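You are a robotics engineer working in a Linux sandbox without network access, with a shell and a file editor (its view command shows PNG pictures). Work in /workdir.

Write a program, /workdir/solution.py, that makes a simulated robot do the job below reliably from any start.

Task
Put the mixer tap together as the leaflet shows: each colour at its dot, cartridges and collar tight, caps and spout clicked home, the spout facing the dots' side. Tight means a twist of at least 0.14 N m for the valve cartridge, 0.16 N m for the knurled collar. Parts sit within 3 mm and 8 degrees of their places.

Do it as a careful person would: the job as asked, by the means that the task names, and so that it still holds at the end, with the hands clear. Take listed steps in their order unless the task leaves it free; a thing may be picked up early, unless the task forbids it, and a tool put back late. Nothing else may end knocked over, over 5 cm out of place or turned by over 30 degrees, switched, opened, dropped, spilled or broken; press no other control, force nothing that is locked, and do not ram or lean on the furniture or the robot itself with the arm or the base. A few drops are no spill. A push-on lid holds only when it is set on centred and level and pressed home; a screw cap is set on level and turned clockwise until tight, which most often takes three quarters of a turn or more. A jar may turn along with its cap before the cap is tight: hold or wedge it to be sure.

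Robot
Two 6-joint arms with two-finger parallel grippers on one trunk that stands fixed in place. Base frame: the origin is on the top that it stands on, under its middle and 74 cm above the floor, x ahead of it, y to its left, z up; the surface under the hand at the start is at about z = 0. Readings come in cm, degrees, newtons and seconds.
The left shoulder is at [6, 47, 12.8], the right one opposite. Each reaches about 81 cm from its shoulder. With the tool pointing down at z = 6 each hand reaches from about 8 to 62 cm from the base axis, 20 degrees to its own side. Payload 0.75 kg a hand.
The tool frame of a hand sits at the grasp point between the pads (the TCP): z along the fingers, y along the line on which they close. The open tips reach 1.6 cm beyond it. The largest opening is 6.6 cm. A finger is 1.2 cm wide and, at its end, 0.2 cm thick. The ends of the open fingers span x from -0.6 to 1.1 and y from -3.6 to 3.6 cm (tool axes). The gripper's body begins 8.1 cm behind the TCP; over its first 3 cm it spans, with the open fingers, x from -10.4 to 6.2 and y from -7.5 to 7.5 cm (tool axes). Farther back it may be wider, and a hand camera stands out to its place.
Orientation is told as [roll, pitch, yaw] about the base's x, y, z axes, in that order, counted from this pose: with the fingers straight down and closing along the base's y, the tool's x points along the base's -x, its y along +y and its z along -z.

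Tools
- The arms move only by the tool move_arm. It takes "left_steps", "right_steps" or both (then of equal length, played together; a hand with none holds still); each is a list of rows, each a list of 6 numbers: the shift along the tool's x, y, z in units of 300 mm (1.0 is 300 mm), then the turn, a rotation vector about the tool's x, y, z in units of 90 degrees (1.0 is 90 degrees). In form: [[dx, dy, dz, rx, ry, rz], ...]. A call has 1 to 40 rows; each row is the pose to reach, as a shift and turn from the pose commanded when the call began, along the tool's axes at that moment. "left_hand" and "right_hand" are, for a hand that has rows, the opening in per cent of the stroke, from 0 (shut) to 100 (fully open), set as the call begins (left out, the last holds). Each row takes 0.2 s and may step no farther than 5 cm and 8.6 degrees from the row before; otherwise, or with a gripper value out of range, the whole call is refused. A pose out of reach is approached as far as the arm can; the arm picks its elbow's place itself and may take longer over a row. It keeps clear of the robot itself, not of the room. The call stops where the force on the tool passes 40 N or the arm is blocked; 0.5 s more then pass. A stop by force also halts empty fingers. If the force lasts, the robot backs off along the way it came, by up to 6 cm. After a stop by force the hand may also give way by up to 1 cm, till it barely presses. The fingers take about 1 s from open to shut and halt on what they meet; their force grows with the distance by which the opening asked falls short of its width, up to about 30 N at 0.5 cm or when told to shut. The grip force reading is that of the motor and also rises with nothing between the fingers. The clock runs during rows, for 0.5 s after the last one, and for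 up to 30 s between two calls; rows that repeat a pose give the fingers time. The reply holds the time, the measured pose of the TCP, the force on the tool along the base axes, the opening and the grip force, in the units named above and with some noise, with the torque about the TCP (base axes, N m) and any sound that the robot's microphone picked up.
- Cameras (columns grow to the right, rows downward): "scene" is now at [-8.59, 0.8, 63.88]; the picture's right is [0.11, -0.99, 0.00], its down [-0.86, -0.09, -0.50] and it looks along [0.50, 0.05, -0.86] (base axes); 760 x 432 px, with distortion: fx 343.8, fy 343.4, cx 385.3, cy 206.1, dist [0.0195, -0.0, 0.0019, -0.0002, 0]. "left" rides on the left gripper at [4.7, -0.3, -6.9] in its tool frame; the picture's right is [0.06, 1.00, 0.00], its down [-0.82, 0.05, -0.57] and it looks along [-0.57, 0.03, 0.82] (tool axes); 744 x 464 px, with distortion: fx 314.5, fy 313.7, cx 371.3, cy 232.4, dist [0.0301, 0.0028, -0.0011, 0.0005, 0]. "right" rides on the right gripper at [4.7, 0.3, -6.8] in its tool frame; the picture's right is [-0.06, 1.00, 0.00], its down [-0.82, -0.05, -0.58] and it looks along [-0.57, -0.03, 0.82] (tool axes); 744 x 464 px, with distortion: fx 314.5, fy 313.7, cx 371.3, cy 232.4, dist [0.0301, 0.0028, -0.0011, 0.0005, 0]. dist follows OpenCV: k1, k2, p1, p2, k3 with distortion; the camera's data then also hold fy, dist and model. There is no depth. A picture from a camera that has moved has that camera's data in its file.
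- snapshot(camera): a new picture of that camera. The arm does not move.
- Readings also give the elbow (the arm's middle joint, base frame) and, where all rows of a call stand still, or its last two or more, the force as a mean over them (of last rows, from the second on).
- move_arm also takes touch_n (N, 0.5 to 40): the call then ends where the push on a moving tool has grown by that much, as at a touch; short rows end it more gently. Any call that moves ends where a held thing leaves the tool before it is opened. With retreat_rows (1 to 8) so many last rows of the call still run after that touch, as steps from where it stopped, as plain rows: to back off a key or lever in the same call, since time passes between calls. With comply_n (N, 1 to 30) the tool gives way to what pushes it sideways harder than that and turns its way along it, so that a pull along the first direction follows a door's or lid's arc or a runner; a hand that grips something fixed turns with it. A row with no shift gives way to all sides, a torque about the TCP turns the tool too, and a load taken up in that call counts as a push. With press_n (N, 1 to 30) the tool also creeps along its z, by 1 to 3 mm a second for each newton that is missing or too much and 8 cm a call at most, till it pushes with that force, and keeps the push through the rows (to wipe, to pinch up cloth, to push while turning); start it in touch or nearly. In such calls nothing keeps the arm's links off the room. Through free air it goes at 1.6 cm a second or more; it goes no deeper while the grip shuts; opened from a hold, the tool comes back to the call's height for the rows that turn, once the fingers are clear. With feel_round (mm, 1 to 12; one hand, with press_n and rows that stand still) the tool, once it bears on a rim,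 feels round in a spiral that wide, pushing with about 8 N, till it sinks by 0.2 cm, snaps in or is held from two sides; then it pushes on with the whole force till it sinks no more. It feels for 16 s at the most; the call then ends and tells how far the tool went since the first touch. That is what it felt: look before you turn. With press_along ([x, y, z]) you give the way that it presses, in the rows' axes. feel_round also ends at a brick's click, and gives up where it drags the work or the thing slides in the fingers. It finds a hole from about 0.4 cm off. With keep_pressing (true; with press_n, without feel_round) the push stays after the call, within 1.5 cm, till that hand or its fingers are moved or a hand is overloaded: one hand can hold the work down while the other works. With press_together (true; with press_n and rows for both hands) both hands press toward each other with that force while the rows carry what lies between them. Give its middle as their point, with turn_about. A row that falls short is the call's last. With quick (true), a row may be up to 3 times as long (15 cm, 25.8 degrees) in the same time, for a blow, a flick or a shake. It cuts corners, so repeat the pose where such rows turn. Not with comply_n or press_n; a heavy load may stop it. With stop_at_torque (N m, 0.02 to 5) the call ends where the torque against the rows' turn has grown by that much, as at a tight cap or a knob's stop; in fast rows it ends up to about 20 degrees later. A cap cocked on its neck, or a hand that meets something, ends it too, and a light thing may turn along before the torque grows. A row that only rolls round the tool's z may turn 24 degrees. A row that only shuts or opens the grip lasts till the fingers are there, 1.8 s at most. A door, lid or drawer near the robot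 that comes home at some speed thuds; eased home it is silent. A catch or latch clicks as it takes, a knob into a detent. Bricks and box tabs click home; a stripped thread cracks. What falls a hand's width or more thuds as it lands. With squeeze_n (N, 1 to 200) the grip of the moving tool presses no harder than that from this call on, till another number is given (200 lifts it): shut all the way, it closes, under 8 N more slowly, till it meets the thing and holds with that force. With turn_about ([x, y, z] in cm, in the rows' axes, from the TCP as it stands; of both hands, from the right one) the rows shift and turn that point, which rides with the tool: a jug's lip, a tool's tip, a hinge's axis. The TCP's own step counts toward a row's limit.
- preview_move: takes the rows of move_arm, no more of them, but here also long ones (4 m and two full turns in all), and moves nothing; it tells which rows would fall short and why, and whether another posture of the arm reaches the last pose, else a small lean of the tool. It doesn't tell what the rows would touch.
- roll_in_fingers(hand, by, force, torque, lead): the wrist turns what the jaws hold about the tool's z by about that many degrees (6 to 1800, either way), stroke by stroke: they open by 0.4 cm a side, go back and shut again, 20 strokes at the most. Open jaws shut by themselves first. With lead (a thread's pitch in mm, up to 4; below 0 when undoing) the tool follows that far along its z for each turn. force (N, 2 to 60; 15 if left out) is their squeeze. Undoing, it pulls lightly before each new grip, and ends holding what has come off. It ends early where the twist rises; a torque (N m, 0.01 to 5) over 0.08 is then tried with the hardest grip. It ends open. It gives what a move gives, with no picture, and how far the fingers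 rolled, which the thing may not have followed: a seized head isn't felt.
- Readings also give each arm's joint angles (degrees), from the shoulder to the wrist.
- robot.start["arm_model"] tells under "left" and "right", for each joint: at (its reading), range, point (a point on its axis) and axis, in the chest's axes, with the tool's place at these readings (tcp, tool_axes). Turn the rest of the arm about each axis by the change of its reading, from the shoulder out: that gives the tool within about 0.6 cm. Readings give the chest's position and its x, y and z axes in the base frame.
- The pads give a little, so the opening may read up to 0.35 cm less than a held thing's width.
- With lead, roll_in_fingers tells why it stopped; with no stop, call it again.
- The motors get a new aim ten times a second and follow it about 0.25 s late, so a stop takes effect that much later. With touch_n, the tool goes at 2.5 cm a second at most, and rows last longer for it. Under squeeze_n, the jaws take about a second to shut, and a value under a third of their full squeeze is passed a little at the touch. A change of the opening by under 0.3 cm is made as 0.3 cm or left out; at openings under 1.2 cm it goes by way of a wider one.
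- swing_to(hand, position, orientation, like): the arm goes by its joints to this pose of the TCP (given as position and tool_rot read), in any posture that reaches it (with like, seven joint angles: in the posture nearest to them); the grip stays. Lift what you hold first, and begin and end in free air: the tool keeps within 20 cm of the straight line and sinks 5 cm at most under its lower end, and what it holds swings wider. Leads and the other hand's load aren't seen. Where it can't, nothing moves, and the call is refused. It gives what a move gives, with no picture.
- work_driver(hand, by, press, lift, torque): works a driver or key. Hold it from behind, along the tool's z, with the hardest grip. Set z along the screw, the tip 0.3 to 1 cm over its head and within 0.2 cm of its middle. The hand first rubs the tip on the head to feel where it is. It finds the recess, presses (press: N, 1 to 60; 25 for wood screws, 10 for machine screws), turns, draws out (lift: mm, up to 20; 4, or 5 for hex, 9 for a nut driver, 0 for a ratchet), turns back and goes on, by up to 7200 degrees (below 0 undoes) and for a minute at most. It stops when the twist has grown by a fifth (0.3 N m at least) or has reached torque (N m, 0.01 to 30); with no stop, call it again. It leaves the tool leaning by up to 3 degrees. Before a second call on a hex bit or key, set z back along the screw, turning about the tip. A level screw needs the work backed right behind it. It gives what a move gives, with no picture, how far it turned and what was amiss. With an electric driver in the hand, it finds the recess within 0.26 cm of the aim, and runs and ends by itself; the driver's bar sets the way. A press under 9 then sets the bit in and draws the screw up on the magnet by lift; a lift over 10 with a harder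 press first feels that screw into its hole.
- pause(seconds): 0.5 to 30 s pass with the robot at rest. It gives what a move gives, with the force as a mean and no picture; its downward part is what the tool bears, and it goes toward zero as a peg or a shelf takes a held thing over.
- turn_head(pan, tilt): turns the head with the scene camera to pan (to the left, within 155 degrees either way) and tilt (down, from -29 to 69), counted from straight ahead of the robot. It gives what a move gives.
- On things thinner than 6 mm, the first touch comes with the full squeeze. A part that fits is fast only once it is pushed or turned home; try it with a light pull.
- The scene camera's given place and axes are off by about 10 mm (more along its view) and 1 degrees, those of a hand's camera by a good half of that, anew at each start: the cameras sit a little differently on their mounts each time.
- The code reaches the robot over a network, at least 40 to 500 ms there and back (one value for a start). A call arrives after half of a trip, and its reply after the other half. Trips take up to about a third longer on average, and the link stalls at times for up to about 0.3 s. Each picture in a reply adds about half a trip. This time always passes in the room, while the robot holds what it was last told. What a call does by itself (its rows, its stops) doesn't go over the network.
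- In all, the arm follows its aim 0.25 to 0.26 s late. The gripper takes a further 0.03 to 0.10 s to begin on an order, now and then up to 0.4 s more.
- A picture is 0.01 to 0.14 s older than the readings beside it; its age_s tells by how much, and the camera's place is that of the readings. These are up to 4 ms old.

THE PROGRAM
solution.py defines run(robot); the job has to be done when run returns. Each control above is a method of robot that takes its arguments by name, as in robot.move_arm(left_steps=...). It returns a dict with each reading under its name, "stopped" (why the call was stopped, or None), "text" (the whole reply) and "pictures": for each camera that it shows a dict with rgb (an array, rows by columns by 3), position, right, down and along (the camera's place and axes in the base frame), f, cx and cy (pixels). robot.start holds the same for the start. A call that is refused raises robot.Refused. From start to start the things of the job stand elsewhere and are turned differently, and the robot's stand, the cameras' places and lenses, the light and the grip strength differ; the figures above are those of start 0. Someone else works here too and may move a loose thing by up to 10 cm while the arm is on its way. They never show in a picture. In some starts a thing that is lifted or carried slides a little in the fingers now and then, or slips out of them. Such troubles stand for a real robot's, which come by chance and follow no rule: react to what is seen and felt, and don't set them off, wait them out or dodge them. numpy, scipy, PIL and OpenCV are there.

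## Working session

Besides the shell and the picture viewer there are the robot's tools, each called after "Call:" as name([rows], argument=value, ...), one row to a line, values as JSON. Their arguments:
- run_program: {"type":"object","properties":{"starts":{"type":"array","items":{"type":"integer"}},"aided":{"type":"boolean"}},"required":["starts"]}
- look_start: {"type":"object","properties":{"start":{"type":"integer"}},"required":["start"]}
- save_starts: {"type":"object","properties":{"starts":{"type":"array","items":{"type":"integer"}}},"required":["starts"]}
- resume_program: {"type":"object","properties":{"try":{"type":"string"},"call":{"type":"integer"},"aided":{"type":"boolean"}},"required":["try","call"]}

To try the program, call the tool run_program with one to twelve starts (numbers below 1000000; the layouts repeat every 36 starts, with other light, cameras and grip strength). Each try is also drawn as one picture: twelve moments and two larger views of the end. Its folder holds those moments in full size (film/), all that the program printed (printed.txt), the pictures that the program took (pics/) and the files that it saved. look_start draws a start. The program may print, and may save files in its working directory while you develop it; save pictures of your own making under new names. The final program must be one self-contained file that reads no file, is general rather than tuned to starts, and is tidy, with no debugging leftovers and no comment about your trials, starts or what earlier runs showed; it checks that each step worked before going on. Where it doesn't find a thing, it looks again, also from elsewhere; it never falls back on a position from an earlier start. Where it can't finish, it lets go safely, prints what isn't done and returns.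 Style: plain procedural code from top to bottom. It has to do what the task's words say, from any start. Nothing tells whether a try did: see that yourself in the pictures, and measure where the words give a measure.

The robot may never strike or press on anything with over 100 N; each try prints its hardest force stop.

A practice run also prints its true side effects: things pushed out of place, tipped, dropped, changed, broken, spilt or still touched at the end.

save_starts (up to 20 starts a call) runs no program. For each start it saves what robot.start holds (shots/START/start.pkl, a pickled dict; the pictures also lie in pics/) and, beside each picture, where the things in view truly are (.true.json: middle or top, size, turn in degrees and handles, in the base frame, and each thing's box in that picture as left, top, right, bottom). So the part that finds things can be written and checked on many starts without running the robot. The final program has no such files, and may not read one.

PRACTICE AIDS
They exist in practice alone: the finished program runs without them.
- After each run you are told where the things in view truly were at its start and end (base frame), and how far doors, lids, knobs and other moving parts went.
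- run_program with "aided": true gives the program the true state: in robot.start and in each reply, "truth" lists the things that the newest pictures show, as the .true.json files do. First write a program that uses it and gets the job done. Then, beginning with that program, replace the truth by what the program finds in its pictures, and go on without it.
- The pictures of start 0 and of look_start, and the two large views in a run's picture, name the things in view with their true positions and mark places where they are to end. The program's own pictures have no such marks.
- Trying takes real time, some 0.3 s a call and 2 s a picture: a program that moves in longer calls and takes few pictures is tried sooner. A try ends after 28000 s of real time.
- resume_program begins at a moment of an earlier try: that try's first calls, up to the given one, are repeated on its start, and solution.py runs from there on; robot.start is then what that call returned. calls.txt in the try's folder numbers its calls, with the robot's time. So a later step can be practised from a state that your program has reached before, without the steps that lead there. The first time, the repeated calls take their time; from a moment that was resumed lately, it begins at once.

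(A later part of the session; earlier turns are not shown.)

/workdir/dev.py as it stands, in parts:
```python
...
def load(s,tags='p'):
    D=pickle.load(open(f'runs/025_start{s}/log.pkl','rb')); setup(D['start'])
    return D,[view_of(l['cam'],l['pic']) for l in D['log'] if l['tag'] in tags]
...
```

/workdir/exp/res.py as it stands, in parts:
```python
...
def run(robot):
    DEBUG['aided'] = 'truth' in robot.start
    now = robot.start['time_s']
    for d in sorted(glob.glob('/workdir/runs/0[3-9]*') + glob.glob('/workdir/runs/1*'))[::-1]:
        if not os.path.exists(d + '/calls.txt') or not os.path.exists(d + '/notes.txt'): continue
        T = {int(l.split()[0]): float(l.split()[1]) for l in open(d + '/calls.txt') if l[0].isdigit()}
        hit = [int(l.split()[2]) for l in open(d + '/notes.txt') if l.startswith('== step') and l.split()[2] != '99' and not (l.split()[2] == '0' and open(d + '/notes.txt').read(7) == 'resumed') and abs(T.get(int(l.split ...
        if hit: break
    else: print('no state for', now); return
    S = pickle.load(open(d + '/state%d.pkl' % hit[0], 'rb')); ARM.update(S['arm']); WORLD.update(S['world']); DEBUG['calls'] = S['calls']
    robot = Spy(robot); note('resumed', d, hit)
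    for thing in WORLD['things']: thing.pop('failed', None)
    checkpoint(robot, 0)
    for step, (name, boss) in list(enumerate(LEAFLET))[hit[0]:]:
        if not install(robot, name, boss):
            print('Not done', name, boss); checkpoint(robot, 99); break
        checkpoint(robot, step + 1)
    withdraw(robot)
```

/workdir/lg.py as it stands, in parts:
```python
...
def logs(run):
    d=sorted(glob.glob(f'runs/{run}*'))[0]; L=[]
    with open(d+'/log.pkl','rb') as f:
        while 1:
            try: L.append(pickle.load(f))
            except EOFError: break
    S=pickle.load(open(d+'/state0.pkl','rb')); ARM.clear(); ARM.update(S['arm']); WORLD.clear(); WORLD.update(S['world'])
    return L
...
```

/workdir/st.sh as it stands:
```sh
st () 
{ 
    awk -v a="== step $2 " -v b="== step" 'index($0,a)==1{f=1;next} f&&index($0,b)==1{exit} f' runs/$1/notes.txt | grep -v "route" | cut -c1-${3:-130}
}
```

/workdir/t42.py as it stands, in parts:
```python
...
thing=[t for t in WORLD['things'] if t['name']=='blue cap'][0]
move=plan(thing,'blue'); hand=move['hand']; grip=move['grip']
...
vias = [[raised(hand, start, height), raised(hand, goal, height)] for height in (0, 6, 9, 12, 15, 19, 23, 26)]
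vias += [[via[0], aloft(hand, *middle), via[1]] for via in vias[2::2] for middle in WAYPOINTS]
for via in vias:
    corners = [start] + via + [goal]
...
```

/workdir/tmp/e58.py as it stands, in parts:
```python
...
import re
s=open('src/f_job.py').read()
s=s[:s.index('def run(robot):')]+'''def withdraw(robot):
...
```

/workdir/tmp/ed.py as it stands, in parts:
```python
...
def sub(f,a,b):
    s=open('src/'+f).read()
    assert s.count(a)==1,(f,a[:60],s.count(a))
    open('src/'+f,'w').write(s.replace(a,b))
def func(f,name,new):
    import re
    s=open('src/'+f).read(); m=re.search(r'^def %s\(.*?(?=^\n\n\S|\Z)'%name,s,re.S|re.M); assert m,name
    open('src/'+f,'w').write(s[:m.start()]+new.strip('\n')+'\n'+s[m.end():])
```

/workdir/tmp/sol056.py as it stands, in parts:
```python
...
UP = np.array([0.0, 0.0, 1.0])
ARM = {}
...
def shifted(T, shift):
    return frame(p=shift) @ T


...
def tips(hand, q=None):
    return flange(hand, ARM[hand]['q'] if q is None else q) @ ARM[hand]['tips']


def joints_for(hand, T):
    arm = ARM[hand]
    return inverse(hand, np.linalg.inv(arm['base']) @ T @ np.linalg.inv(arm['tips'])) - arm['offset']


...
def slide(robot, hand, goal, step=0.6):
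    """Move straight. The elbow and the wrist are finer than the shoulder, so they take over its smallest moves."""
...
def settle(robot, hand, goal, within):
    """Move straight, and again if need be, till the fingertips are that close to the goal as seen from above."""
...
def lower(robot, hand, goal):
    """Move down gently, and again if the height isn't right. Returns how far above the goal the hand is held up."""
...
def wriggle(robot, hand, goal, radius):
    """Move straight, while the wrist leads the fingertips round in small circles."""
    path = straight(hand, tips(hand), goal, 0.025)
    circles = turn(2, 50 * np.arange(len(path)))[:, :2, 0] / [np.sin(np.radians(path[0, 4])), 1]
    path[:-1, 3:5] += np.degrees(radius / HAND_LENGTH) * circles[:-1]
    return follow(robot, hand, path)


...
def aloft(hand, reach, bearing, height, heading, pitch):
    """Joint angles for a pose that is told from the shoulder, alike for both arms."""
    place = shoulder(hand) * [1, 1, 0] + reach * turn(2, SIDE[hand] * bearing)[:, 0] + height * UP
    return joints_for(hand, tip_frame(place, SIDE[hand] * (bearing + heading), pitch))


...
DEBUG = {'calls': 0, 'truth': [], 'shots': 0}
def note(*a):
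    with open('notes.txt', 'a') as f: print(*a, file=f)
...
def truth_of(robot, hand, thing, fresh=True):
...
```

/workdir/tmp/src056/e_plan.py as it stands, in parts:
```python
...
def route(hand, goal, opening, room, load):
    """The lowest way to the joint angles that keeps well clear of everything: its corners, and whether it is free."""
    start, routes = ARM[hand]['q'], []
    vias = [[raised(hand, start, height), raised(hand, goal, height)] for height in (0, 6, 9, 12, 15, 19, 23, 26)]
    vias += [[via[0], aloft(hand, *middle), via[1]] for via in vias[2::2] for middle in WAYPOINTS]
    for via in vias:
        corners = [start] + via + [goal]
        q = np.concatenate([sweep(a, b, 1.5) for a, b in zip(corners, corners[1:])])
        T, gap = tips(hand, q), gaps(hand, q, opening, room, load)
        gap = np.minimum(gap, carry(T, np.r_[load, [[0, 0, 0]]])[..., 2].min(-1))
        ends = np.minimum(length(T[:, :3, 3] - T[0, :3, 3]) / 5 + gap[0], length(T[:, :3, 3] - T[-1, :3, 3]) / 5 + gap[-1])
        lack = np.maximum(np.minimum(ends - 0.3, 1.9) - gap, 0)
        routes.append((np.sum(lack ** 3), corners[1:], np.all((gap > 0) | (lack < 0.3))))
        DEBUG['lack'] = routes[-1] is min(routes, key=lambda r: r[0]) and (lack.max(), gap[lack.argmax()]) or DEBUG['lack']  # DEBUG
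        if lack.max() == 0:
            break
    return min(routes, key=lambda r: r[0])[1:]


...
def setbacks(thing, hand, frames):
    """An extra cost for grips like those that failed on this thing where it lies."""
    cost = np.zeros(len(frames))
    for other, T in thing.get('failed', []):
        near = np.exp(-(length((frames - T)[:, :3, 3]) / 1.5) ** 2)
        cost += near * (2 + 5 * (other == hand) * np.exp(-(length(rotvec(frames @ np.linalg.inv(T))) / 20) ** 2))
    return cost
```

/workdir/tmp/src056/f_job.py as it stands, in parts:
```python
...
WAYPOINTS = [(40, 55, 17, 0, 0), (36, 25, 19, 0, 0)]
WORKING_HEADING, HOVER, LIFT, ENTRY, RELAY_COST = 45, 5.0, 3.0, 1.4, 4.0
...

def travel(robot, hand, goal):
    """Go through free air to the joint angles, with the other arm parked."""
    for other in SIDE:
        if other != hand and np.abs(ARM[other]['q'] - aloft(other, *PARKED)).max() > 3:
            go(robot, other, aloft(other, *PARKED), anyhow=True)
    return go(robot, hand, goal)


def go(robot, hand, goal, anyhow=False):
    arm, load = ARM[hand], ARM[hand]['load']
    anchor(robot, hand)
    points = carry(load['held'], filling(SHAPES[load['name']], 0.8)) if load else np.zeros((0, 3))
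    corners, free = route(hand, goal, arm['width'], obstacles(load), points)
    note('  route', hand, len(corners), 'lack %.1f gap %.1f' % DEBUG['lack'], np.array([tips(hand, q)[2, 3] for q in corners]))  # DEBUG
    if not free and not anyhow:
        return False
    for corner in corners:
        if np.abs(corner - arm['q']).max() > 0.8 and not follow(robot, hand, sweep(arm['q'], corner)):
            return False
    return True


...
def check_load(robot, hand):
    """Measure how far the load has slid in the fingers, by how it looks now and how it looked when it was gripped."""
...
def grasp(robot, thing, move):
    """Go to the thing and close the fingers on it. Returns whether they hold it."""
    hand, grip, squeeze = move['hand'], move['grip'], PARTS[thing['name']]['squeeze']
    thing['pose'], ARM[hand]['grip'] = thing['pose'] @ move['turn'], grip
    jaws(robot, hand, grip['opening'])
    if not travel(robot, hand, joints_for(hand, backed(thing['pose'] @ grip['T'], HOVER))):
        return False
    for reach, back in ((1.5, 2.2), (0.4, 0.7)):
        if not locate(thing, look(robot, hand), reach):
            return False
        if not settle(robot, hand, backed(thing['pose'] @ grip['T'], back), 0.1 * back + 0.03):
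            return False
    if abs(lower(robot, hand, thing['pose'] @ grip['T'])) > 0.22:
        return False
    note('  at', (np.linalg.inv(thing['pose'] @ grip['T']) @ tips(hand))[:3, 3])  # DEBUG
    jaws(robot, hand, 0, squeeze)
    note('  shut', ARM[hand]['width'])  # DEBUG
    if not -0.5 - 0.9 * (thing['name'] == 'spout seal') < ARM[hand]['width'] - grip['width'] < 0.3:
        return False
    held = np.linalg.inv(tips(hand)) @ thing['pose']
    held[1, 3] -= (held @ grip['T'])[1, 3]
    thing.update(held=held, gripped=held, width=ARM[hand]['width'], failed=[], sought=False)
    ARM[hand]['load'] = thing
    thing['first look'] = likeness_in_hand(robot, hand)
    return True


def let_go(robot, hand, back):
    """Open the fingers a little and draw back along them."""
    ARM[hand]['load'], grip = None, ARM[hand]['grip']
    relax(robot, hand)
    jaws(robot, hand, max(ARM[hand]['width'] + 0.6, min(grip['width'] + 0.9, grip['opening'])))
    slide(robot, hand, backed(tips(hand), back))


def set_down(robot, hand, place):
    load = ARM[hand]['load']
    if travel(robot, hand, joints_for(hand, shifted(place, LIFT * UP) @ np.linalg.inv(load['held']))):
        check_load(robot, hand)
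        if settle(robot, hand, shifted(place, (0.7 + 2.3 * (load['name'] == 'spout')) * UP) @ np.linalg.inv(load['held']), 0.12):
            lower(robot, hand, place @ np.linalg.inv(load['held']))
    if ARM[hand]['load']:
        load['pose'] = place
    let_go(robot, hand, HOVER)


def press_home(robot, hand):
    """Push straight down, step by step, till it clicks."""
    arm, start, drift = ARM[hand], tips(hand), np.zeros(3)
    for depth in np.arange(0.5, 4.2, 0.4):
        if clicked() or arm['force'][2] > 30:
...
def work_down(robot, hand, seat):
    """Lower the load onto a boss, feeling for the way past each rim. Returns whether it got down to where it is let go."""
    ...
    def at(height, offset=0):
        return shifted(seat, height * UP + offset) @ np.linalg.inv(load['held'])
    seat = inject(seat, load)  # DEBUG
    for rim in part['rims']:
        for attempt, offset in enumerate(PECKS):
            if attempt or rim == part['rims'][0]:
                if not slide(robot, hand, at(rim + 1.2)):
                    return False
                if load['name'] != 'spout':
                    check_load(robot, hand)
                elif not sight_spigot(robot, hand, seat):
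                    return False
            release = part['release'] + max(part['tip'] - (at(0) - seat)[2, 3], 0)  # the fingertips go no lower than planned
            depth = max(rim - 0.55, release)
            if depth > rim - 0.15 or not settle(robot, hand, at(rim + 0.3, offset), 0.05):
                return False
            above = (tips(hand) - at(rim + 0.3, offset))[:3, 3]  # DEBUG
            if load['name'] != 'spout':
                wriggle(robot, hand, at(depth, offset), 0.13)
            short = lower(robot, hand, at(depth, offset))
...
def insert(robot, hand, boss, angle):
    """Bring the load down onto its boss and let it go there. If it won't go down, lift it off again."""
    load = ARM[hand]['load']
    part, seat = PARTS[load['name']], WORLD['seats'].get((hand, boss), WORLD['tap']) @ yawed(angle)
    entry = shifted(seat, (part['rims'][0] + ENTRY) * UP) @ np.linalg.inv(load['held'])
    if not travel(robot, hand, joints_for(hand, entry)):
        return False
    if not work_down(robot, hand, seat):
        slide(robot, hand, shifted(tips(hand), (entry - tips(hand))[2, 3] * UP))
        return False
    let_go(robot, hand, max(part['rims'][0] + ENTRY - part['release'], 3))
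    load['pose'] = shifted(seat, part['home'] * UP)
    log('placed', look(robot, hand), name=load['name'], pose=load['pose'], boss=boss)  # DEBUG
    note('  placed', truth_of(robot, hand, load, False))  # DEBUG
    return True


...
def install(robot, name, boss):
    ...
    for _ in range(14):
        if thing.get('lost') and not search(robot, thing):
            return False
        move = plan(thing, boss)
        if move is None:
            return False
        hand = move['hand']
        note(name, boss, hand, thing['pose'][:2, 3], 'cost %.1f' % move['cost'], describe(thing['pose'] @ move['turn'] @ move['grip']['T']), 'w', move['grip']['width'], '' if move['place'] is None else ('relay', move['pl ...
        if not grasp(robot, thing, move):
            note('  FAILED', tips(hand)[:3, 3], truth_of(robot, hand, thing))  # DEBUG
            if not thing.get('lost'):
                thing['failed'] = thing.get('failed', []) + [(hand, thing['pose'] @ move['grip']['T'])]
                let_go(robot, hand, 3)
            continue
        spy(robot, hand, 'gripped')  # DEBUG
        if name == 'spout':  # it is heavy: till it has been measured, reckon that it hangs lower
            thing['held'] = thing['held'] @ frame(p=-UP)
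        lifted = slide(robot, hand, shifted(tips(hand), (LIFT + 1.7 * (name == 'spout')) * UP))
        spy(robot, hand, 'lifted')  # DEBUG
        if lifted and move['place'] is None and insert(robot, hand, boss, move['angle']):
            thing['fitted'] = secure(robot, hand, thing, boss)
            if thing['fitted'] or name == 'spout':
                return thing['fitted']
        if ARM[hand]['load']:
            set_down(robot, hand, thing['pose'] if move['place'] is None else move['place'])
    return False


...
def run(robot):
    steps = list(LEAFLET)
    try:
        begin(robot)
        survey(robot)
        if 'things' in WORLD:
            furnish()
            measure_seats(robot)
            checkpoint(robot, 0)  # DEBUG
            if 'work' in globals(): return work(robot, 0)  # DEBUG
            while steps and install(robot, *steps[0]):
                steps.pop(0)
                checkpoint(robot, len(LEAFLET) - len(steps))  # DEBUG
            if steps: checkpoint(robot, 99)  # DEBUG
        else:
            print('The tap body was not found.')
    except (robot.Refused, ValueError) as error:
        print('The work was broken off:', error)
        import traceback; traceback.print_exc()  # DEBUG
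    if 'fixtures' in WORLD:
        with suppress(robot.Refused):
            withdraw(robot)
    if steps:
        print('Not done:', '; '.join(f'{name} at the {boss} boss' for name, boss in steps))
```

```bash
cd /workdir; . ./st.sh; st 056_start120 4 200; echo; st 056_start117 15 600 | tail -8; echo; st 056_start114 16 200; echo; python3 an.py 056 | cut -c1-260
```

```text
base ring red left [-2.99 30.92] cost 9.7 head 180 pitch -45 w 0.7 ('relay', array([49.2, 23.2,  0. ]))
  locate [ 0.29 -0.15  0.  ] 0.56
STOP left ["left hand out of reach, approached as far as the arm can: row 3 (row 3: the arm would meet the robot's body; short by 0.3 cm and 0.0 degrees)", "left joints allow a turn about the tool's z
  FAILED [-0.12 29.04  3.31] 
base ring red left [-2.7  30.77] cost 13.9 head 160 pitch -50 w 4.6 ('relay', array([49.2, 23.2,  0. ]))
  locate [ 0.01 -0.03  0.  ] 0.58
  locate [0.17 0.02 0.  ] 0.34
STOP left ["left hand out of reach, approached as far as the arm can: row 2 (row 2: the arm would meet the robot's body; short by 0.4 cm and 0.0 degrees)", "left joints allow a turn about the tool's z
  FAILED [-2.31 30.7   0.87] 
base ring red left [-2.52 30.76] cost 17.0 head -180 pitch -45 w 0.7 ('relay', array([49.2, 23.2,  0. ]))
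  locate [-0.17  0.03  0.  ] 0.59
STOP left ["left hand out of reach, approached as far as the arm can: row 5 (row 5: the arm would meet the robot's body; short by 0.6 cm and 0.0 degrees)", "left joints allow a turn about the tool's z
  FAILED [-0.17 28.82  3.12] 
base ring red left [-2.69 30.79] cost 17.2 head 150 pitch -55 w 0.7 ('relay', array([49.2, 23.2,  0. ]))
  locate [-0.15  0.07  0.  ] 0.48
  locate [ 0.   -0.04  0.  ] 0.47
  at [-0.09  0.15 -0.11]
  shut 0.7
  in hand [ 0.1  0.  -0.1] 0.92 w 0.59 
base ring red left [49.2 23.2] cost 0.1 head 15 pitch 0 w 4.6 
  locate [0.09 0.14 0.  ] 0.76
  locate [-0.12 -0.02  0.  ] 0.55
  at [0.07 0.12 0.09]
  shut 4.54
  in hand [0. 0. 0.] 0.93 w 4.54 
  down 10.45 [0. 0.] [-0.03 -0.02 -0.01] [ 0.04 -0.04  0.03] [ 1.6 -1.7 -0.4] 0.03
  down 7.05 [0. 0.] [-0.04  0.01  0.03] [ 0.09 -0.07  0.07] [ 2.8 -5.9  1.1] 0.07
  down 5.85 [0. 0.] [-0.02  0.    0.03] [-0.12  0.08 -0.08] [-2.1  2.8 -1.8] -0.08
  down [-0.    0.03 -0.03] [-1.9  2.4 -1.4] 0.2 -0.03
  last 
  placed 
  in place 0.41 caught 0.24 [0.08 0.08 1.59] 

  shut 4.32
  in hand [0. 0. 0.] 0.86 w 4.32 
  down 6.85 [0. 0.] [0.   0.   0.22] [-0.05  0.03 -0.11] [ 3.8 -5.4  1.2] -0.11
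  down [-0.02  0.03 -0.  ] [-3.3  4.3 -1.7] -0.0
  last 
  placed 
  screwed 1515 w4.25 z-0.04 -0.01 w4.25 z-0.01 0.00 w4.26 z-0.06 0.05 w4.24 z-0.02 0.01 w4.22 z0.11 0.04 w4.20 z0.01 0.09 w4.19 z0.08 0.09 w4.19 z0.11 0.03 w4.19 z0.12 0.02 w4.19 z0.11 0.03 w4.19 z0.17 0.06 0.06 0.05 w4.19 z0.26 0.02 0.01 0.06 w4.19 z0.18 0.06 0.03 0.05 w4.19 z-0.05 0.02 0.06 0.03 w4.19 z-0.15 0.09 0.02 0.05 w4.19 z-0.02 0.08 0.03 0.07 w4.19 z0.01 0.08 0.28 w4.22 z0.11 0.40
  placed 

spout middle right [ 45.52 -19.49] cost 0.7 head 90 pitch -18 w 1.8 
  locate [-0.11  0.36  0.  ] 0.70
  locate [ 0.08 -0.08  0.  ] 0.61
  at [0.04 0.11 0.09]
  shut 1.72
  spigot [ 0.01 -0.31  1.53] tilt [0.23 0.83] 0.50 collar [0.06 0.04 0.08] 0.42 w 1.72
  down 7.25 [0. 0.] [-0.02  0.03  0.01] [-0.09  0.02 -0.08] [ 1.9  3.1 -1.4] -0.25 -0.08
  down [-0.1  -0.1   0.19] [-0.3 -0.8 -1.9] 0.15 0.16 0.19
  placed 
swivel right -40 of -40 cost 0.4 head 39 pitch -20
  locate [0.31 0.46 0.  ] 0.66
  locate [ 0.21 -0.16  0.  ] 0.56
  at [-0.02 -0.02  0.03]
  shut 1.74
  turned -40.3 [-0.05 -0.06  0.07] [-1.8 -7.1 -0.1]
  locate [-0.07  0.23  0.  ] 0.55
  placed  askew -2.0
swivel left -2 of -2 cost 0.2 head 1 pitch -10
  locate [-0.27 -0.05  0.  ] 0.56
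  locate [-0.03  0.06  0.  ] 0.59
  at [0.01 0.02 0.02]
  shut 1.69
  turned -2.0 [ 0.03 -0.06  0.06] [-2.3  6.8  0.5]
  press 0.5 [-0.06 -0.04 -0.27] [ 4.6 -7.8  7.1] [0.18 0.05 0.05]
  press 0.9 [-0.14 -0.06 -0.26] [ 2.2 -7.9  9.4] [0.2  0.11 0.06]
  press 1.3 [-0.16 -0.18 -0.32] [-0.5 -1.1  6.2] [-0.05 -0.18  0.04]
  press 1.7 [-0.25 -0.22 -0.36] [ 0.8 -6.1 11.7] [ 0.16 -0.01  0.03]
  press 2.1 [-0.27 -0.21 -0.39] [ 1.  -6.1 14.4] [ 0.11 -0.01  0.02]
  press 2.5 [-0.21 -0.09 -0.76] [-1.2 -2.  13. ] [0.1  0.05 0.06]
  press 2.9 [-0.1  -0.14 -1.01] [-1.3 -3.  13.3] [0.16 0.02 0.04]
   ['heard: snap'] call 1216
  press 3.3 [-0.04 -0.04 -1.28] [-2.6 -2.6 16.9] [0.1  0.01 0.06]
  locate [ 0.04 -0.02  0.  ] 0.57
  placed  askew 1.9

056_start113  17 calls 1293 cpu 143 | 1:seeal FAILED1,found again1,relay2 | 2:redge relay2 | 3:bldge relay2 | 
056_start114  17 calls 1221 cpu 125 | 3:bldge turned1230 | 12:stner FAILED1,found again1 | 
056_start115  99 calls 1211 cpu 169 | 0:seeal FAILED1,found again1 | 9:hadle FAILED1 | 11:blcap pecks1,FAILED3,found again2,relay3,NOSNAP | Not done: blue cap at the blue boss; strainer at the middle boss; bush at the middle boss; spout seal at the middle boss
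056_start116  17 calls 1304 cpu 128 | 1:seeal FAILED1 | 3:bldge turned1200 | 12:stner FAILED1,found again1 | 
056_start117  17 calls 1281 cpu 127 | 2:redge relay2,turned1215 | 15:colar turned1515 | 
056_start118  17 calls 1290 cpu 127 | 2:redge relay2 | 3:bldge turned1230 | 12:stner shift[0.  0.  0.3] | 15:colar turned1215 | 
056_start119  14 calls 1049 cpu 114 | 2:redge relay2 | 10:recap pecks3 | 14:speal STOP1 | in likeness_in_hand
    squash = np.diag([1, (ARM[hand]['width'] + 0.1) / PARTS['spout seal']['width'] if load['name'] == 'spout seal' else 1, 1, 1])
                                                                                      ~~~~^^^^^^^^
TypeError: 'NoneType' object is not subscriptable
056_start120  17 calls 1393 cpu 149 | 2:redge STOP1,turned1320 | 3:bldge relay2 | 4:baing FAILED3,STOP3,relay4 | 14:speal STOP1,found again1 | 15:colar turned1230 | 
056_start121  17 calls 1212 cpu 125 | 12:stner FAILED1 | 
056_start122  14 calls 1088 cpu 134 | 2:redge FAILED1,relay2 | 3:bldge turned1245 | 14:speal STOP1 | in likeness_in_hand
    squash = np.diag([1, (ARM[hand]['width'] + 0.1) / PARTS['spout seal']['width'] if load['name'] == 'spout seal' else 1, 1, 1])
                                                                                      ~~~~^^^^^^^^
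TypeError: 'NoneType' object is not subscriptable
056_start123  14 calls 978 cpu 113 | 3:bldge turned1245 | 6:shoud pecks1 | 9:hadle pecks1 | 14:speal STOP1 | in likeness_in_hand
    squash = np.diag([1, (ARM[hand]['width'] + 0.1) / PARTS['spout seal']['width'] if load['name'] == 'spout seal' else 1, 1, 1])
                                                                                      ~~~~^^^^^^^^
TypeError: 'NoneType' object is not subscriptable
056_start124  17 calls 1249 cpu 127 | 15:colar turned1395 | 
```

```bash
cd /workdir; . ./st.sh; st 056_start120 2 300 | cut -c1-420; echo; st 056_start119 10 200; echo; st 056_start120 14 200;  grep -h "force stop\|hardest" runs/056*/printed.txt | head
```

```text
red cartridge red left [41.73  6.29] cost 10.4 head -45 pitch -35 w 0.8 ('relay', array([15.6, 30.4,  0. ]))
  locate [ 0.02 -0.05  0.  ] 0.61
  locate [-0.03 -0.02  0.  ] 0.60
  at [0.18 0.01 0.02]
  shut 0.7
  in hand [0. 0. 0.] 0.83 w 0.7 
red cartridge red left [15.6 30.4] cost 0.4 head -60 pitch 10 w 2.7 
  locate [ 0.   -0.08  0.  ] 0.67
  locate [-0.02 -0.02  0.  ] 0.65
  at [-0.01  0.02  0.06]
  shut 2.6
  in hand [0. 0. 0.] 1.16 w 2.6 
  down 5.85 [0. 0.] [ 0.01  0.01 -0.06] [ 0.02 -0.    0.01] [ 0.4 -0.6 -0.4] 0.01
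  down [-0.    0.02  0.03] [-2.9  3.6 -2.7] 0.03
  last 
  placed 
STOP left ["left joints allow a turn about the tool's z of: [100.0, -240.0]", 'stopped in row 5 (left hand): the held thing left the tool; the commanded pose is now the measured one']
  screwed 1320 w2.60 z-0.08 0.04 w2.60 z-0.02 0.03 w2.60 z0.02 -0.01 w2.60 z0.07 0.01 w2.60 z0.07 0.04 w2.58 z-0.01 0.05 w2.58 z-0.00 0.03 w2.58 z0.00 0.04 w2.58 z0.02 0.04 w2.58 z0.00 0.02 w2.58 z0.07 0.02 0.06 0.03 w2.58 z0.03 0.08 0.04 0.05 w2.58 z-0.13 0.06 0.23 0.09 w2.58 z-0.02 0.24 0.00 -0.02
  placed 

red cap red right [ 24.14 -19.7 ] cost 4.4 head 60 pitch 0 w 1.8 ('relay', array([22.8,  4. ,  0. ]))
  locate [ 0.03 -0.05  0.  ] 0.74
  locate [0. 0. 0.] 0.71
  at [0.09 0.02 0.07]
  shut 1.68
  in hand [0. 0. 0.] 0.97 w 1.68 
red cap red left [22.8  4. ] cost 0.0 head -75 pitch 0 w 1.8 
  locate [ 0.02 -0.05  0.  ] 0.55
  locate [0. 0. 0.] 0.57
  at [-0.   -0.01  0.07]
  shut 1.68
  in hand [0. 0. 0.] 0.81 w 1.68 
  down 10.51 [0. 0.] [-0.01 -0.06  0.04] [-0.06 -0.15  0.43] [ 0.2 -1.5  1.5] 0.43 0.43 0.43
  in hand [0. 0. 0.] 0.80 w 1.68 
  down 10.51 [-0.06  0.05] [ 0.01 -0.01 -0.01] [-0.   -0.1   0.42] [-2.7  3.7 -1. ] 0.41 0.41 0.42
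  in hand [0. 0. 0.] 0.81 w 1.68 
  down 10.51 [ 0.01 -0.11] [-0.05  0.    0.02] [-0.09 -0.14  0.39] [ 0.9 -2.7  4.4] 0.4 0.4 0.39
  in hand [0. 0. 0.] 0.78 w 1.68 
  down 10.51 [0.08 0.1 ] [-0.04  0.04  0.07] [ 0.11 -0.12 -0.  ] [ 0.5 -0.4 -4.9] -0.0
  last 
  placed 
  press 0.5 [ 0.05 -0.07 -0.  ] [ 1.2 -0.2  0.8] [ 0.1   0.07 -0.01]
  press 0.9 [ 0.14 -0.2  -0.1 ] [ 2.5 -4.2  9.5] [0.17 0.15 0.02]
  press 1.3 [ 0.12 -0.18 -0.1 ] [ 4.6 -5.3 11.7] [ 0.13  0.15 -0.03]
  press 1.7 [ 0.11 -0.18 -0.12] [ 2.5 -5.4 15.3] [ 0.14  0.12 -0.03]
   ['heard: snap'] call 873
  press 2.1 [ 0.09 -0.16 -0.19] [ 3.8 -4.6 16.5] [0.14 0.14 0.02]
  placed 

spout seal middle right [39.44 -2.86] cost 0.0 head 45 pitch 0 w 2.5 
  locate [-0.03 -0.05  0.  ] 0.84
  locate [ 0.02 -0.02  0.  ] 0.83
  at [ 0.   -0.01  0.08]
  shut 1.6
  DROPPED spout seal [39.5  -2.79  1.59] 0.0 1095
STOP right ["right joints allow a turn about the tool's z of: [170.0, -170.0]", 'stopped in row 3 (right hand): the held thing left the tool; the commanded pose is now the measured one']
  found again [-0.09 -0.18  0.  ]
spout seal middle right [39.41 -2.97] cost 0.0 head 45 pitch 0 w 2.5 
  locate [ 0.07 -0.02  0.  ] 0.85
  locate [-0.06 -0.02  0.  ] 0.84
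  at [-0.03 -0.01 -0.01]
  shut 1.65
  in hand [0. 0. 0.] 0.77 w 1.65 
  in hand [0. 0. 0.] 0.82 w 1.65 
spout seal middle right [39.42 -3.01] cost 0.0 head 45 pitch 0 w 2.5 
  locate [ 0.05 -0.09  0.  ] 0.84
  locate [0.04 0.   0.  ] 0.83
  at [-0.03  0.01  0.09]
  shut 1.51
  in hand [0. 0. 0.] 0.87 w 1.51 
  down 7.10 [0. 0.] [ 0.04  0.02 -0.06] [ 0.1  -0.01  0.01] [-0.7 -1.1 -1. ] 0.01
  last 
  placed 
  tamp [ 0.02  0.08 -0.05] [3.1 6.5 2.3] 1.88 -0.05
  in place 0.88 caught 0.43 [-0.08 -0.2   0.91] 
```

```bash
cd /workdir; . ./st.sh; st 056_start120 2 900 | grep screwed; for r in runs/04[4-9]* runs/05*; do echo "$(basename $r) $(st $(basename $r) 14 | grep -E 'shut|DROP|down|tamp' | awk '{printf "%s %s; ", $1,$2}')"; done | grep shut | cut -c1-170
```

```text
  screwed 1320 w2.60 z-0.08 0.04 w2.60 z-0.02 0.03 w2.60 z0.02 -0.01 w2.60 z0.07 0.01 w2.60 z0.07 0.04 w2.58 z-0.01 0.05 w2.58 z-0.00 0.03 w2.58 z0.00 0.04 w2.58 z0.02 0.04 w2.58 z0.00 0.02 w2.58 z0.07 0.02 0.06 0.03 w2.58 z0.03 0.08 0.04 0.05 w2.58 z-0.13 0.06 0.23 0.09 w2.58 z-0.02 0.24 0.00 -0.02 w2.27 z0.61 0.28 w2.27 z0.61 0.20 0.29
045_start38 shut 1.58; down 7.40; 
045_start41 shut 1.51; down 7.40; 
045_start44 shut 1.54; down 7.40; 
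045_start47 shut 1.41; down 7.40; 
045_start48 shut 1.62; down 7.40; 
045_start49 shut 1.55; shut 1.63; down 7.40; 
045_start50 shut 1.55; down 7.40; 
046_start53 shut 1.79; down 7.42; tamp [; 
046_start54 shut 1.44; down 7.40; tamp [-0.01; 
046_start55 shut 1.54; shut 1.58; down 7.40; tamp [; 
046_start72 shut 1.74; down 7.43; tamp [; 
046_start73 shut 1.66; down 7.40; tamp [; 
046_start75 shut 1.48; down 7.46; tamp [-0.06; 
046_start79 shut 1.56; down 7.40; tamp [; 
046_start81 shut 1.6; down 7.47; tamp [-0.02; 
046_start82 shut 1.6; down 7.40; tamp [-0.01; 
046_start84 shut 1.54; down 7.46; tamp [0.01; 
046_start88 shut 1.52; down 7.42; tamp [; 
047_start20 shut 1.5; down 7.08; tamp [; 
047_start21 shut 1.71; down 7.08; tamp [; 
047_start23 shut 1.55; down 7.08; tamp [0.15; 
047_start24 shut 1.43; shut 1.58; down 7.08; tamp [; 
047_start25 shut 1.62; shut 1.6; down 7.08; tamp [-0.1; 
047_start26 shut 1.54; down 7.09; tamp [-0.03; 
047_start27 shut 1.56; down 7.08; tamp [0.04; 
047_start28 shut 1.75; down 7.08; tamp [; 
047_start29 shut 1.56; down 7.11; tamp [; 
047_start30 shut 1.6; shut 1.57; down 7.08; down 7.08; tamp [; 
052_start21 shut 1.65; down 7.19; tamp [; 
052_start22 shut 1.56; down 7.10; tamp [-0.04; 
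052_start25 shut 1.58; shut 1.64; down 7.18; tamp [; tamp [; tamp [; 
052_start29 shut 1.53; down 7.10; tamp [-0.07; 
052_start31 shut 1.57; down 7.10; tamp [-0.06; 
056_start113 shut 1.55; down 7.16; tamp [-0.04; 
056_start114 shut 1.55; down 7.10; tamp [-0.04; 
056_start116 shut 1.61; down 7.11; tamp [; 
056_start117 shut 1.6; down 7.17; tamp [-0.07; 
056_start118 shut 1.64; down 7.14; tamp [; 
056_start119 shut 1.76; DROPPED spout; down 7.10; 
056_start120 shut 1.6; DROPPED spout; shut 1.65; shut 1.51; down 7.10; tamp [; 
056_start121 shut 1.59; shut 1.52; down 7.10; tamp [-0.04; 
056_start122 shut 1.77; DROPPED spout; down 7.11; 
056_start123 shut 1.77; DROPPED spout; down 7.16; 
056_start124 shut 1.55; down 7.10; tamp [-0.03; 
awk: fatal: cannot open file `runs/051_start31/notes.txt' for reading: No such file or directory
awk: fatal: cannot open file `runs/053_start25/notes.txt' for reading: No such file or directory
```

```bash
cd /workdir; awk '/== step 14 /{f=1} /== step 15 /{exit} f' runs/056_start120/notes.txt | cut -c1-150 | sed -n 14,32p; python3 - <<'E'
from lg import *
L=logs('056_start120')
for l in L:
    if l.get('name')=='spout seal' and l['tag'] in('held','last'): print(l['tag'],l['calls'],l['pose'][:3,3].round(2))
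E
sed -n 1125,1150p runs/056_start120/calls.txt | cut -c1-150
```

```text
  route right 3 lack 0.0 gap 2.0 [22.11 21.58 21.58]
  route right 3 lack 0.0 gap 2.0 [21.66 21.   21.  ]
  route right 3 lack 0.0 gap 2.0 [21.04 20.77 20.77]
  route right 3 lack 0.0 gap 2.0 [20.64 20.   20.  ]
  found again [-0.09 -0.18  0.  ]
spout seal middle right [39.41 -2.97] cost 0.0 head 45 pitch 0 w 2.5 
  route right 3 lack 0.0 gap 2.0 [19.87  5.45  5.45]
  locate [ 0.07 -0.02  0.  ] 0.85
  locate [-0.06 -0.02  0.  ] 0.84
  at [-0.03 -0.01 -0.01]
  shut 1.65
  route right 3 lack 0.0 gap 2.0 [12.   12.    8.83]
  in hand [0. 0. 0.] 0.77 w 1.65 
  route right 3 lack 0.0 gap 1.9 [12.   12.    3.08]
  in hand [0. 0. 0.] 0.82 w 1.65 
spout seal middle right [39.42 -3.01] cost 0.0 head 45 pitch 0 w 2.5 
  route right 3 lack 0.0 gap 2.0 [5.14 5.45 5.45]
  locate [ 0.05 -0.09  0.  ] 0.84
  locate [0.04 0.   0.  ] 0.83
held 1094 [39.45 -2.97 -0.02]
held 1129 [39.49 -3.08  0.  ]
held 1136 [29.42 -1.86  8.5 ]
held 1142 [39.58 -3.13  2.49]
held 1160 [39.59 -3.08 -0.01]
held 1167 [29.48 -1.7   8.71]
last 1172 [29.5  -1.85  7.07]
1125 2039.2 s move_arm
1126 2040.7 s move_arm
1127 2042.1 s move_arm
1128 2044.5 s move_arm
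1129 2044.7 s snapshot
1130 2047.4 s move_arm
1131 2048.3 s swing_to
1132 2050.4 s move_arm
1133 2052.4 s move_arm
1134 2054.0 s move_arm
1135 2055.4 s move_arm
1136 2055.6 s snapshot
1137 2057.3 s move_arm
1138 2058.1 s swing_to
1139 2060.0 s move_arm
1140 2062.2 s move_arm
1141 2064.1 s move_arm
1142 2064.2 s snapshot
1143 2066.4 s move_arm
1144 2068.1 s move_arm
1145 2069.6 s move_arm
1146 2070.4 s move_arm
1147 2071.5 s move_arm
1148 2074.5 s move_arm
1149 2075.7 s move_arm
1150 2076.5 s swing_to
```

```bash
cd /workdir; python3 - <<'E'
from lg import *
L=logs('056_start120')
for l in L:
    if l.get('name')=='spout seal' and l['tag'] in('held','last','locate'):
        h=l['view']['hand']; T=l['view']['T']@np.linalg.inv(ARM[h]['mount'])@ARM[h]['tips']
        print(l['tag'],l['calls'],l['pose'][:3,3].round(2),T[:3,3].round(2),(T-l['pose'])[:3,3].round(2))
M=pickle.load(open('runs/056_start120/moves.pkl','rb'))
for m in M:
    if 1120<m[-1]<1140: print(m[-1],tips(m[0],m[2])[:3,3].round(2),tips(m[0],m[4])[:3,3].round(2),m[3])
E
```

```text
locate 1086 [39.41 -2.91  0.  ] [39.48 -2.98  5.74] [ 0.07 -0.07  5.74]
locate 1088 [39.43 -2.93  0.  ] [39.44 -2.87  2.53] [0.01 0.05 2.53]
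held 1094 [39.45 -2.97 -0.02] [39.5  -2.92  0.62] [0.05 0.05 0.64]
locate 1121 [39.48 -2.99  0.  ] [39.6  -3.12  5.54] [ 0.12 -0.13  5.54]
locate 1123 [39.42 -3.01  0.  ] [39.38 -3.05  2.61] [-0.04 -0.04  2.61]
held 1129 [39.49 -3.08  0.  ] [39.38 -3.2   0.08] [-0.12 -0.11  0.08]
held 1136 [29.42 -1.86  8.5 ] [29.3  -1.97  8.58] [-0.12 -0.11  0.08]
held 1142 [39.58 -3.13  2.49] [39.46 -3.24  2.57] [-0.12 -0.11  0.08]
locate 1152 [39.47 -3.09  0.  ] [39.37 -3.04  5.32] [-0.1   0.05  5.32]
locate 1154 [39.51 -3.09  0.  ] [39.42 -3.22  2.42] [-0.09 -0.13  2.42]
held 1160 [39.59 -3.08 -0.01] [39.59 -3.08  0.48] [-0.01 -0.01  0.49]
held 1167 [29.48 -1.7   8.71] [29.47 -1.7   9.2 ] [-0.01 -0.    0.49]
last 1172 [29.5  -1.85  7.07] [29.49 -1.85  7.56] [-0.01 -0.    0.49]
1122 [39.48 -2.99  2.65] [39.38 -3.    2.61] [ 0.  1.  1.  1. -1. -1.]
1124 [39.42 -3.01  1.15] [39.38 -2.99  1.25] [ 0.  1.  1.  0. -1.  0.]
1125 [39.42 -3.01  0.45] [39.37 -3.15  0.21] [ 0.  1.  1. -1. -1. -1.]
1126 [39.42 -3.01  0.45] [39.35 -3.11  0.28] [ 0.  0. -1.  1.  1.  1.]
1127 [39.42 -3.01  0.45] [39.45 -2.99  0.46] [ 0.  0. -1.  0.  1. -1.]
1130 [39.37 -3.19  3.08] [39.37 -3.02  3.15] [ 0. -1. -1.  0.  1.  0.]
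1132 [39.37 -2.98 12.  ] [39.33 -3.05 12.45] [ 0. -1. -1.  0.  1.  1.]
1133 [29.28 -1.87 12.  ] [29.08 -1.83 11.93] [ 1. -1.  1.  0. -1.  1.]
1134 [29.29 -1.87  8.83] [29.21 -2.    8.72] [-1.  1.  1.  0. -1. -1.]
1135 [29.28 -1.87  8.63] [29.24 -1.92  8.6 ] [ 0.  0.  1.  0. -1.  1.]
1137 [29.3  -1.97  8.83] [29.27 -1.91  8.78] [ 0.  0. -1.  0.  1.  0.]
1139 [29.27 -1.88 12.  ] [29.4  -1.76 12.15] [ 0. -1. -1.  0.  1.  0.]
```

```bash
cd /workdir; cat > tmp/e59.py <<'E'
from ed import *
F='src/f_job.py'
sub(F,"""            if load['name'] != 'spout':
                wriggle(robot, hand, at(depth, offset), 0.13)
            short = lower(robot, hand, at(depth, offset))
""","""            if load['name'] not in ('spout', 'spout seal', 'seat seal'):
                wriggle(robot, hand, at(depth, offset), 0.13)
            short = lower(robot, hand, at(depth, offset))
            if not ARM[hand]['load']:
                return False
""")
func(F,'set_down','''def set_down(robot, hand, place):
    """Put the load down at that place, or, if there is no way there, back where it came from."""
    arm, load = ARM[hand], ARM[hand]['load']
    for place, anyhow in ((place, False), (load['pose'], True)):
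        above = joints_for(hand, shifted(place, LIFT * UP) @ np.linalg.inv(load['held']))
        if arm['load'] and travel(robot, hand, above, anyhow):
            check_load(robot, hand)
            goal = place @ np.linalg.inv(load['held'])
            if settle(robot, hand, shifted(goal, (0.7 + 2.3 * (load['name'] == 'spout')) * UP), 0.12):
                lower(robot, hand, goal)
            break
    if arm['load']:
        load['pose'] = place
    let_go(robot, hand, HOVER)
''')
sub(F,'''def travel(robot, hand, goal):''','''def travel(robot, hand, goal, anyhow=False):''')
sub(F,'''    return go(robot, hand, goal)
''','''    return go(robot, hand, goal, anyhow)
''')
sub(F,'''def go(robot, hand, goal, anyhow=False):
''','''def go(robot, hand, goal, anyhow=False):
    """Take the best way to the joint angles if it is free, or anyhow. Returns whether the hand got there."""
''')
sub(F,'''    if not work_down(robot, hand, seat):
        slide(robot, hand, shifted(tips(hand), (entry - tips(hand))[2, 3] * UP))
        return False
    let_go(robot, hand, max(part['rims'][0] + ENTRY - part['release'], 3))
    load['pose'] = shifted(seat, part['home'] * UP)
''','''    if not work_down(robot, hand, seat) and ARM[hand]['load']:
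        slide(robot, hand, shifted(tips(hand), (entry - tips(hand))[2, 3] * UP))
        return False
    let_go(robot, hand, max((entry - tips(hand))[2, 3], 3))
    load.update(pose=shifted(seat, part['home'] * UP), lost=False)
''')
sub(F,'''    """Bring the load down onto its boss and let it go there. If it won't go down, lift it off again."""''',
'''    """Bring the load down onto its boss, or lift it off again if it won't go. Returns whether it left the fingers there."""''')
sub(F,'''        if not grasp(robot, thing, move):
            note('  FAILED', tips(hand)[:3, 3], truth_of(robot, hand, thing))  # DEBUG
            if not thing.get('lost'):
                thing['failed'] = thing.get('failed', []) + [(hand, thing['pose'] @ move['grip']['T'])]
                let_go(robot, hand, 3)
''','''        tried = thing.get('tried', []) + [(hand, thing['pose'] @ move['turn'] @ move['grip']['T'])]
        if not grasp(robot, thing, move):
            note('  FAILED', tips(hand)[:3, 3], truth_of(robot, hand, thing))  # DEBUG
            if not thing.get('lost'):
                thing['tried'] = tried
                let_go(robot, hand, 3)
''')
sub(F,'''            set_down(robot, hand, thing['pose'] if move['place'] is None else move['place'])
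''','''            set_down(robot, hand, thing['pose'] if move['place'] is None else move['place'])
            thing['tried'] = tried
''')
sub(F,"failed=[], sought","tried=[], sought")
sub(F,"except (robot.Refused, ValueError) as error:","except Exception as error:")
P='src/e_plan.py'
sub(P,"thing.get('failed', [])","thing.get('tried', [])")
sub(P,'"""An extra cost for grips like those that failed on this thing where it lies."""','"""An extra cost for grips like those that were tried in vain on this thing where it lies."""')
sub(P,'''    vias += [[via[0], aloft(hand, *middle), via[1]] for via in vias[2::2] for middle in WAYPOINTS]
''','''    vias += [[first[0], aloft(hand, *middle), last[1]] for first in vias[1::2] for last in vias[1::2] for middle in WAYPOINTS]
''')
sub(P,'''        routes.append((np.sum(lack ** 3), corners[1:], np.all((gap > 0) | (lack < 0.3))))
        DEBUG['lack'] = routes[-1] is min(routes, key=lambda r: r[0]) and (lack.max(), gap[lack.argmax()]) or DEBUG['lack']  # DEBUG
        if lack.max() == 0:
            break
    return min(routes, key=lambda r: r[0])[1:]
''','''        routes.append((corners[1:], np.all((gap > 0) | (lack < 0.3)), np.sum(lack ** 3)))
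        DEBUG['lack'] = routes[-1] is min(routes, key=lambda r: (not r[1], r[2])) and (lack.max(), gap[lack.argmax()]) or DEBUG['lack']  # DEBUG
        if lack.max() == 0:
            break
    return min(routes, key=lambda r: (not r[1], r[2]))[:2]
''')
E
PYTHONPATH=tmp python3 tmp/e59.py; sed -i "s/thing.pop('failed', None)/thing.pop('tried', None)/" exp/res.py; sh build.sh; cat >> t42.py <<'E'
import time; t=time.time(); c,f=route(hand,goal,1.66,room,load); print(f,[tips(hand,q)[:3,3].round() for q in c],DEBUG['lack'],time.time()-t)
E
python3 t42.py | tail -1; grep -h "route" runs/056*/notes.txt | awk '{print ($5>1.0)?"hi":($5>0.3?"mid":($5>0?"lo":"0")), $3}' | sort | uniq -c
```

```text
False [array([ 9., 23.,  9.]), array([42., -6.,  9.]), array([42., -6.,  3.])] (np.float64(2.040664666299372), np.float64(-0.14066466629937224)) 2.4873852729797363
   1025 0 3
      8 0 4
      2 hi 3
      1 hi 4
      4 lo 3
      4 lo 4
      1 mid 3
      4 mid 4Traceback (most recent call last):
  File "/workdir/tmp/e59.py", line 3, in <module>
    sub(F,"""            if load['name'] != 'spout':
    ~~~^^^^^^^^^^^^^^^^^^^^^^^^^^^^^^^^^^^^^^^^^^^^^
                    wriggle(robot, hand, at(depth, offset), 0.13)
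                    ^^^^^^^^^^^^^^^^^^^^^^^^^^^^^^^^^^^^^^^^^^^^^
    ...<5 lines>...
                    return False
                    ^^^^^^^^^^^^
    """)
    ^^^^
  File "/workdir/tmp/ed.py", line 3, in sub
    s=open('src/'+f).read()
      ~~~~^^^^^^^^^^
FileNotFoundError: [Errno 2] No such file or directory: 'src/src/f_job.py'
```

```bash
cd /workdir; sed -i "s#'src/f_job.py'#'f_job.py'#; s#'src/e_plan.py'#'e_plan.py'#" tmp/e59.py; PYTHONPATH=tmp python3 tmp/e59.py; sh build.sh; python3 t42.py | tail -1; for r in runs/056*; do grep -H -B3 -A1 "route.*lack [12]\.\|route.*lack 0\.[3-9]" $r/notes.txt | grep -v "locate\|  at" | cut -c10-170; done
```

```text
True [array([ 9., 23.,  6.]), array([29., 14., 17.]), array([42., -6.,  6.]), array([42., -6.,  3.])] (np.float64(0.27188450383574425), np.float64(1.6281154961642557)) 4.77343487739563
start115/notes.txt-  shut 3.8
start115/notes.txt:  route left 3 lack 0.3 gap 1.1 [ 6.   14.39 14.39]
start115/notes.txt-  in hand [0. 0. 0.] 1.04 w 3.8 

start115/notes.txt-  shut 1.66
start115/notes.txt:  route left 3 lack 2.1 gap -0.2 [9.   9.   3.44]
start115/notes.txt-blue cap blue right [42.  -5.6] cost 0.0 head 45 pitch 0 w 1.8 

start115/notes.txt-  shut 1.79
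start115/notes.txt:  route left 3 lack 1.4 gap 0.5 [9.   9.   3.34]
start115/notes.txt-  in hand [0. 0. 0.] 0.92 w 1.79 
start119/notes.txt-  shut 4.54
start119/notes.txt:  route left 3 lack 0.3 gap 1.2 [ 6.  12.6 12.6]
start119/notes.txt-  in hand [0. 0. 0.] 0.92 w 4.54 
start120/notes.txt-  route left 3 lack 0.0 gap 1.3 [9.   9.   3.81]
start120/notes.txt-  in hand [ 0.1  0.  -0.1] 0.92 w 0.59 
start120/notes.txt-base ring red left [49.2 23.2] cost 0.1 head 15 pitch 0 w 4.6 
start120/notes.txt:  route left 4 lack 0.4 gap 1.0 [ 9.   17.    9.    5.27]

start120/notes.txt-  shut 2.38
start120/notes.txt:  route left 4 lack 0.3 gap 1.5 [ 9.  19.   9.2  9.2]
start120/notes.txt-  in hand [0. 0. 0.] 0.90 w 2.38 

start120/notes.txt-  shut 1.74
start120/notes.txt-  route right 3 lack 0.0 gap 2.0 [23.   23.48 23.48]
start120/notes.txt-  route left 3 lack 0.0 gap 2.0 [22.1  13.03 13.03]
start120/notes.txt:  route left 4 lack 1.5 gap 0.4 [12.97 19.   13.03 13.03]
start120/notes.txt-  spigot [0.29 0.1  1.55] tilt [-2.02 -0.41] 0.49 collar [0.08 0.13 0.03] 0.50 w 1.74
start121/notes.txt-  shut 1.59
start121/notes.txt:  route right 4 lack 0.5 gap 0.9 [ 9.  19.   9.   3.7]
start121/notes.txt-  in hand [-0.1  0.   0.1] 0.98 w 1.55 
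start122/notes.txt-  shut 2.36
start122/notes.txt:  route right 4 lack 0.6 gap 1.3 [ 9.   17.    9.    3.99]
start122/notes.txt-  in hand [0. 0. 0.] 0.76 w 2.36 
start123/notes.txt-  shut 2.39
start123/notes.txt:  route left 4 lack 0.5 gap 1.4 [ 9.   17.    9.22  9.22]
start123/notes.txt-  in hand [0. 0. 0.] 1.01 w 2.39 
start124/notes.txt-  placed 
start124/notes.txt-== step 3 calls 332 cpu 74
start124/notes.txt-blue cartridge blue left [49.04 29.28] cost 11.1 head 89 pitch 35 w 0.8 ('relay', array([ 46.8, -10.4,   0. ]))
start124/notes.txt:  route left 3 lack 0.5 gap 0.1 [11.59  6.    5.2 ]
```

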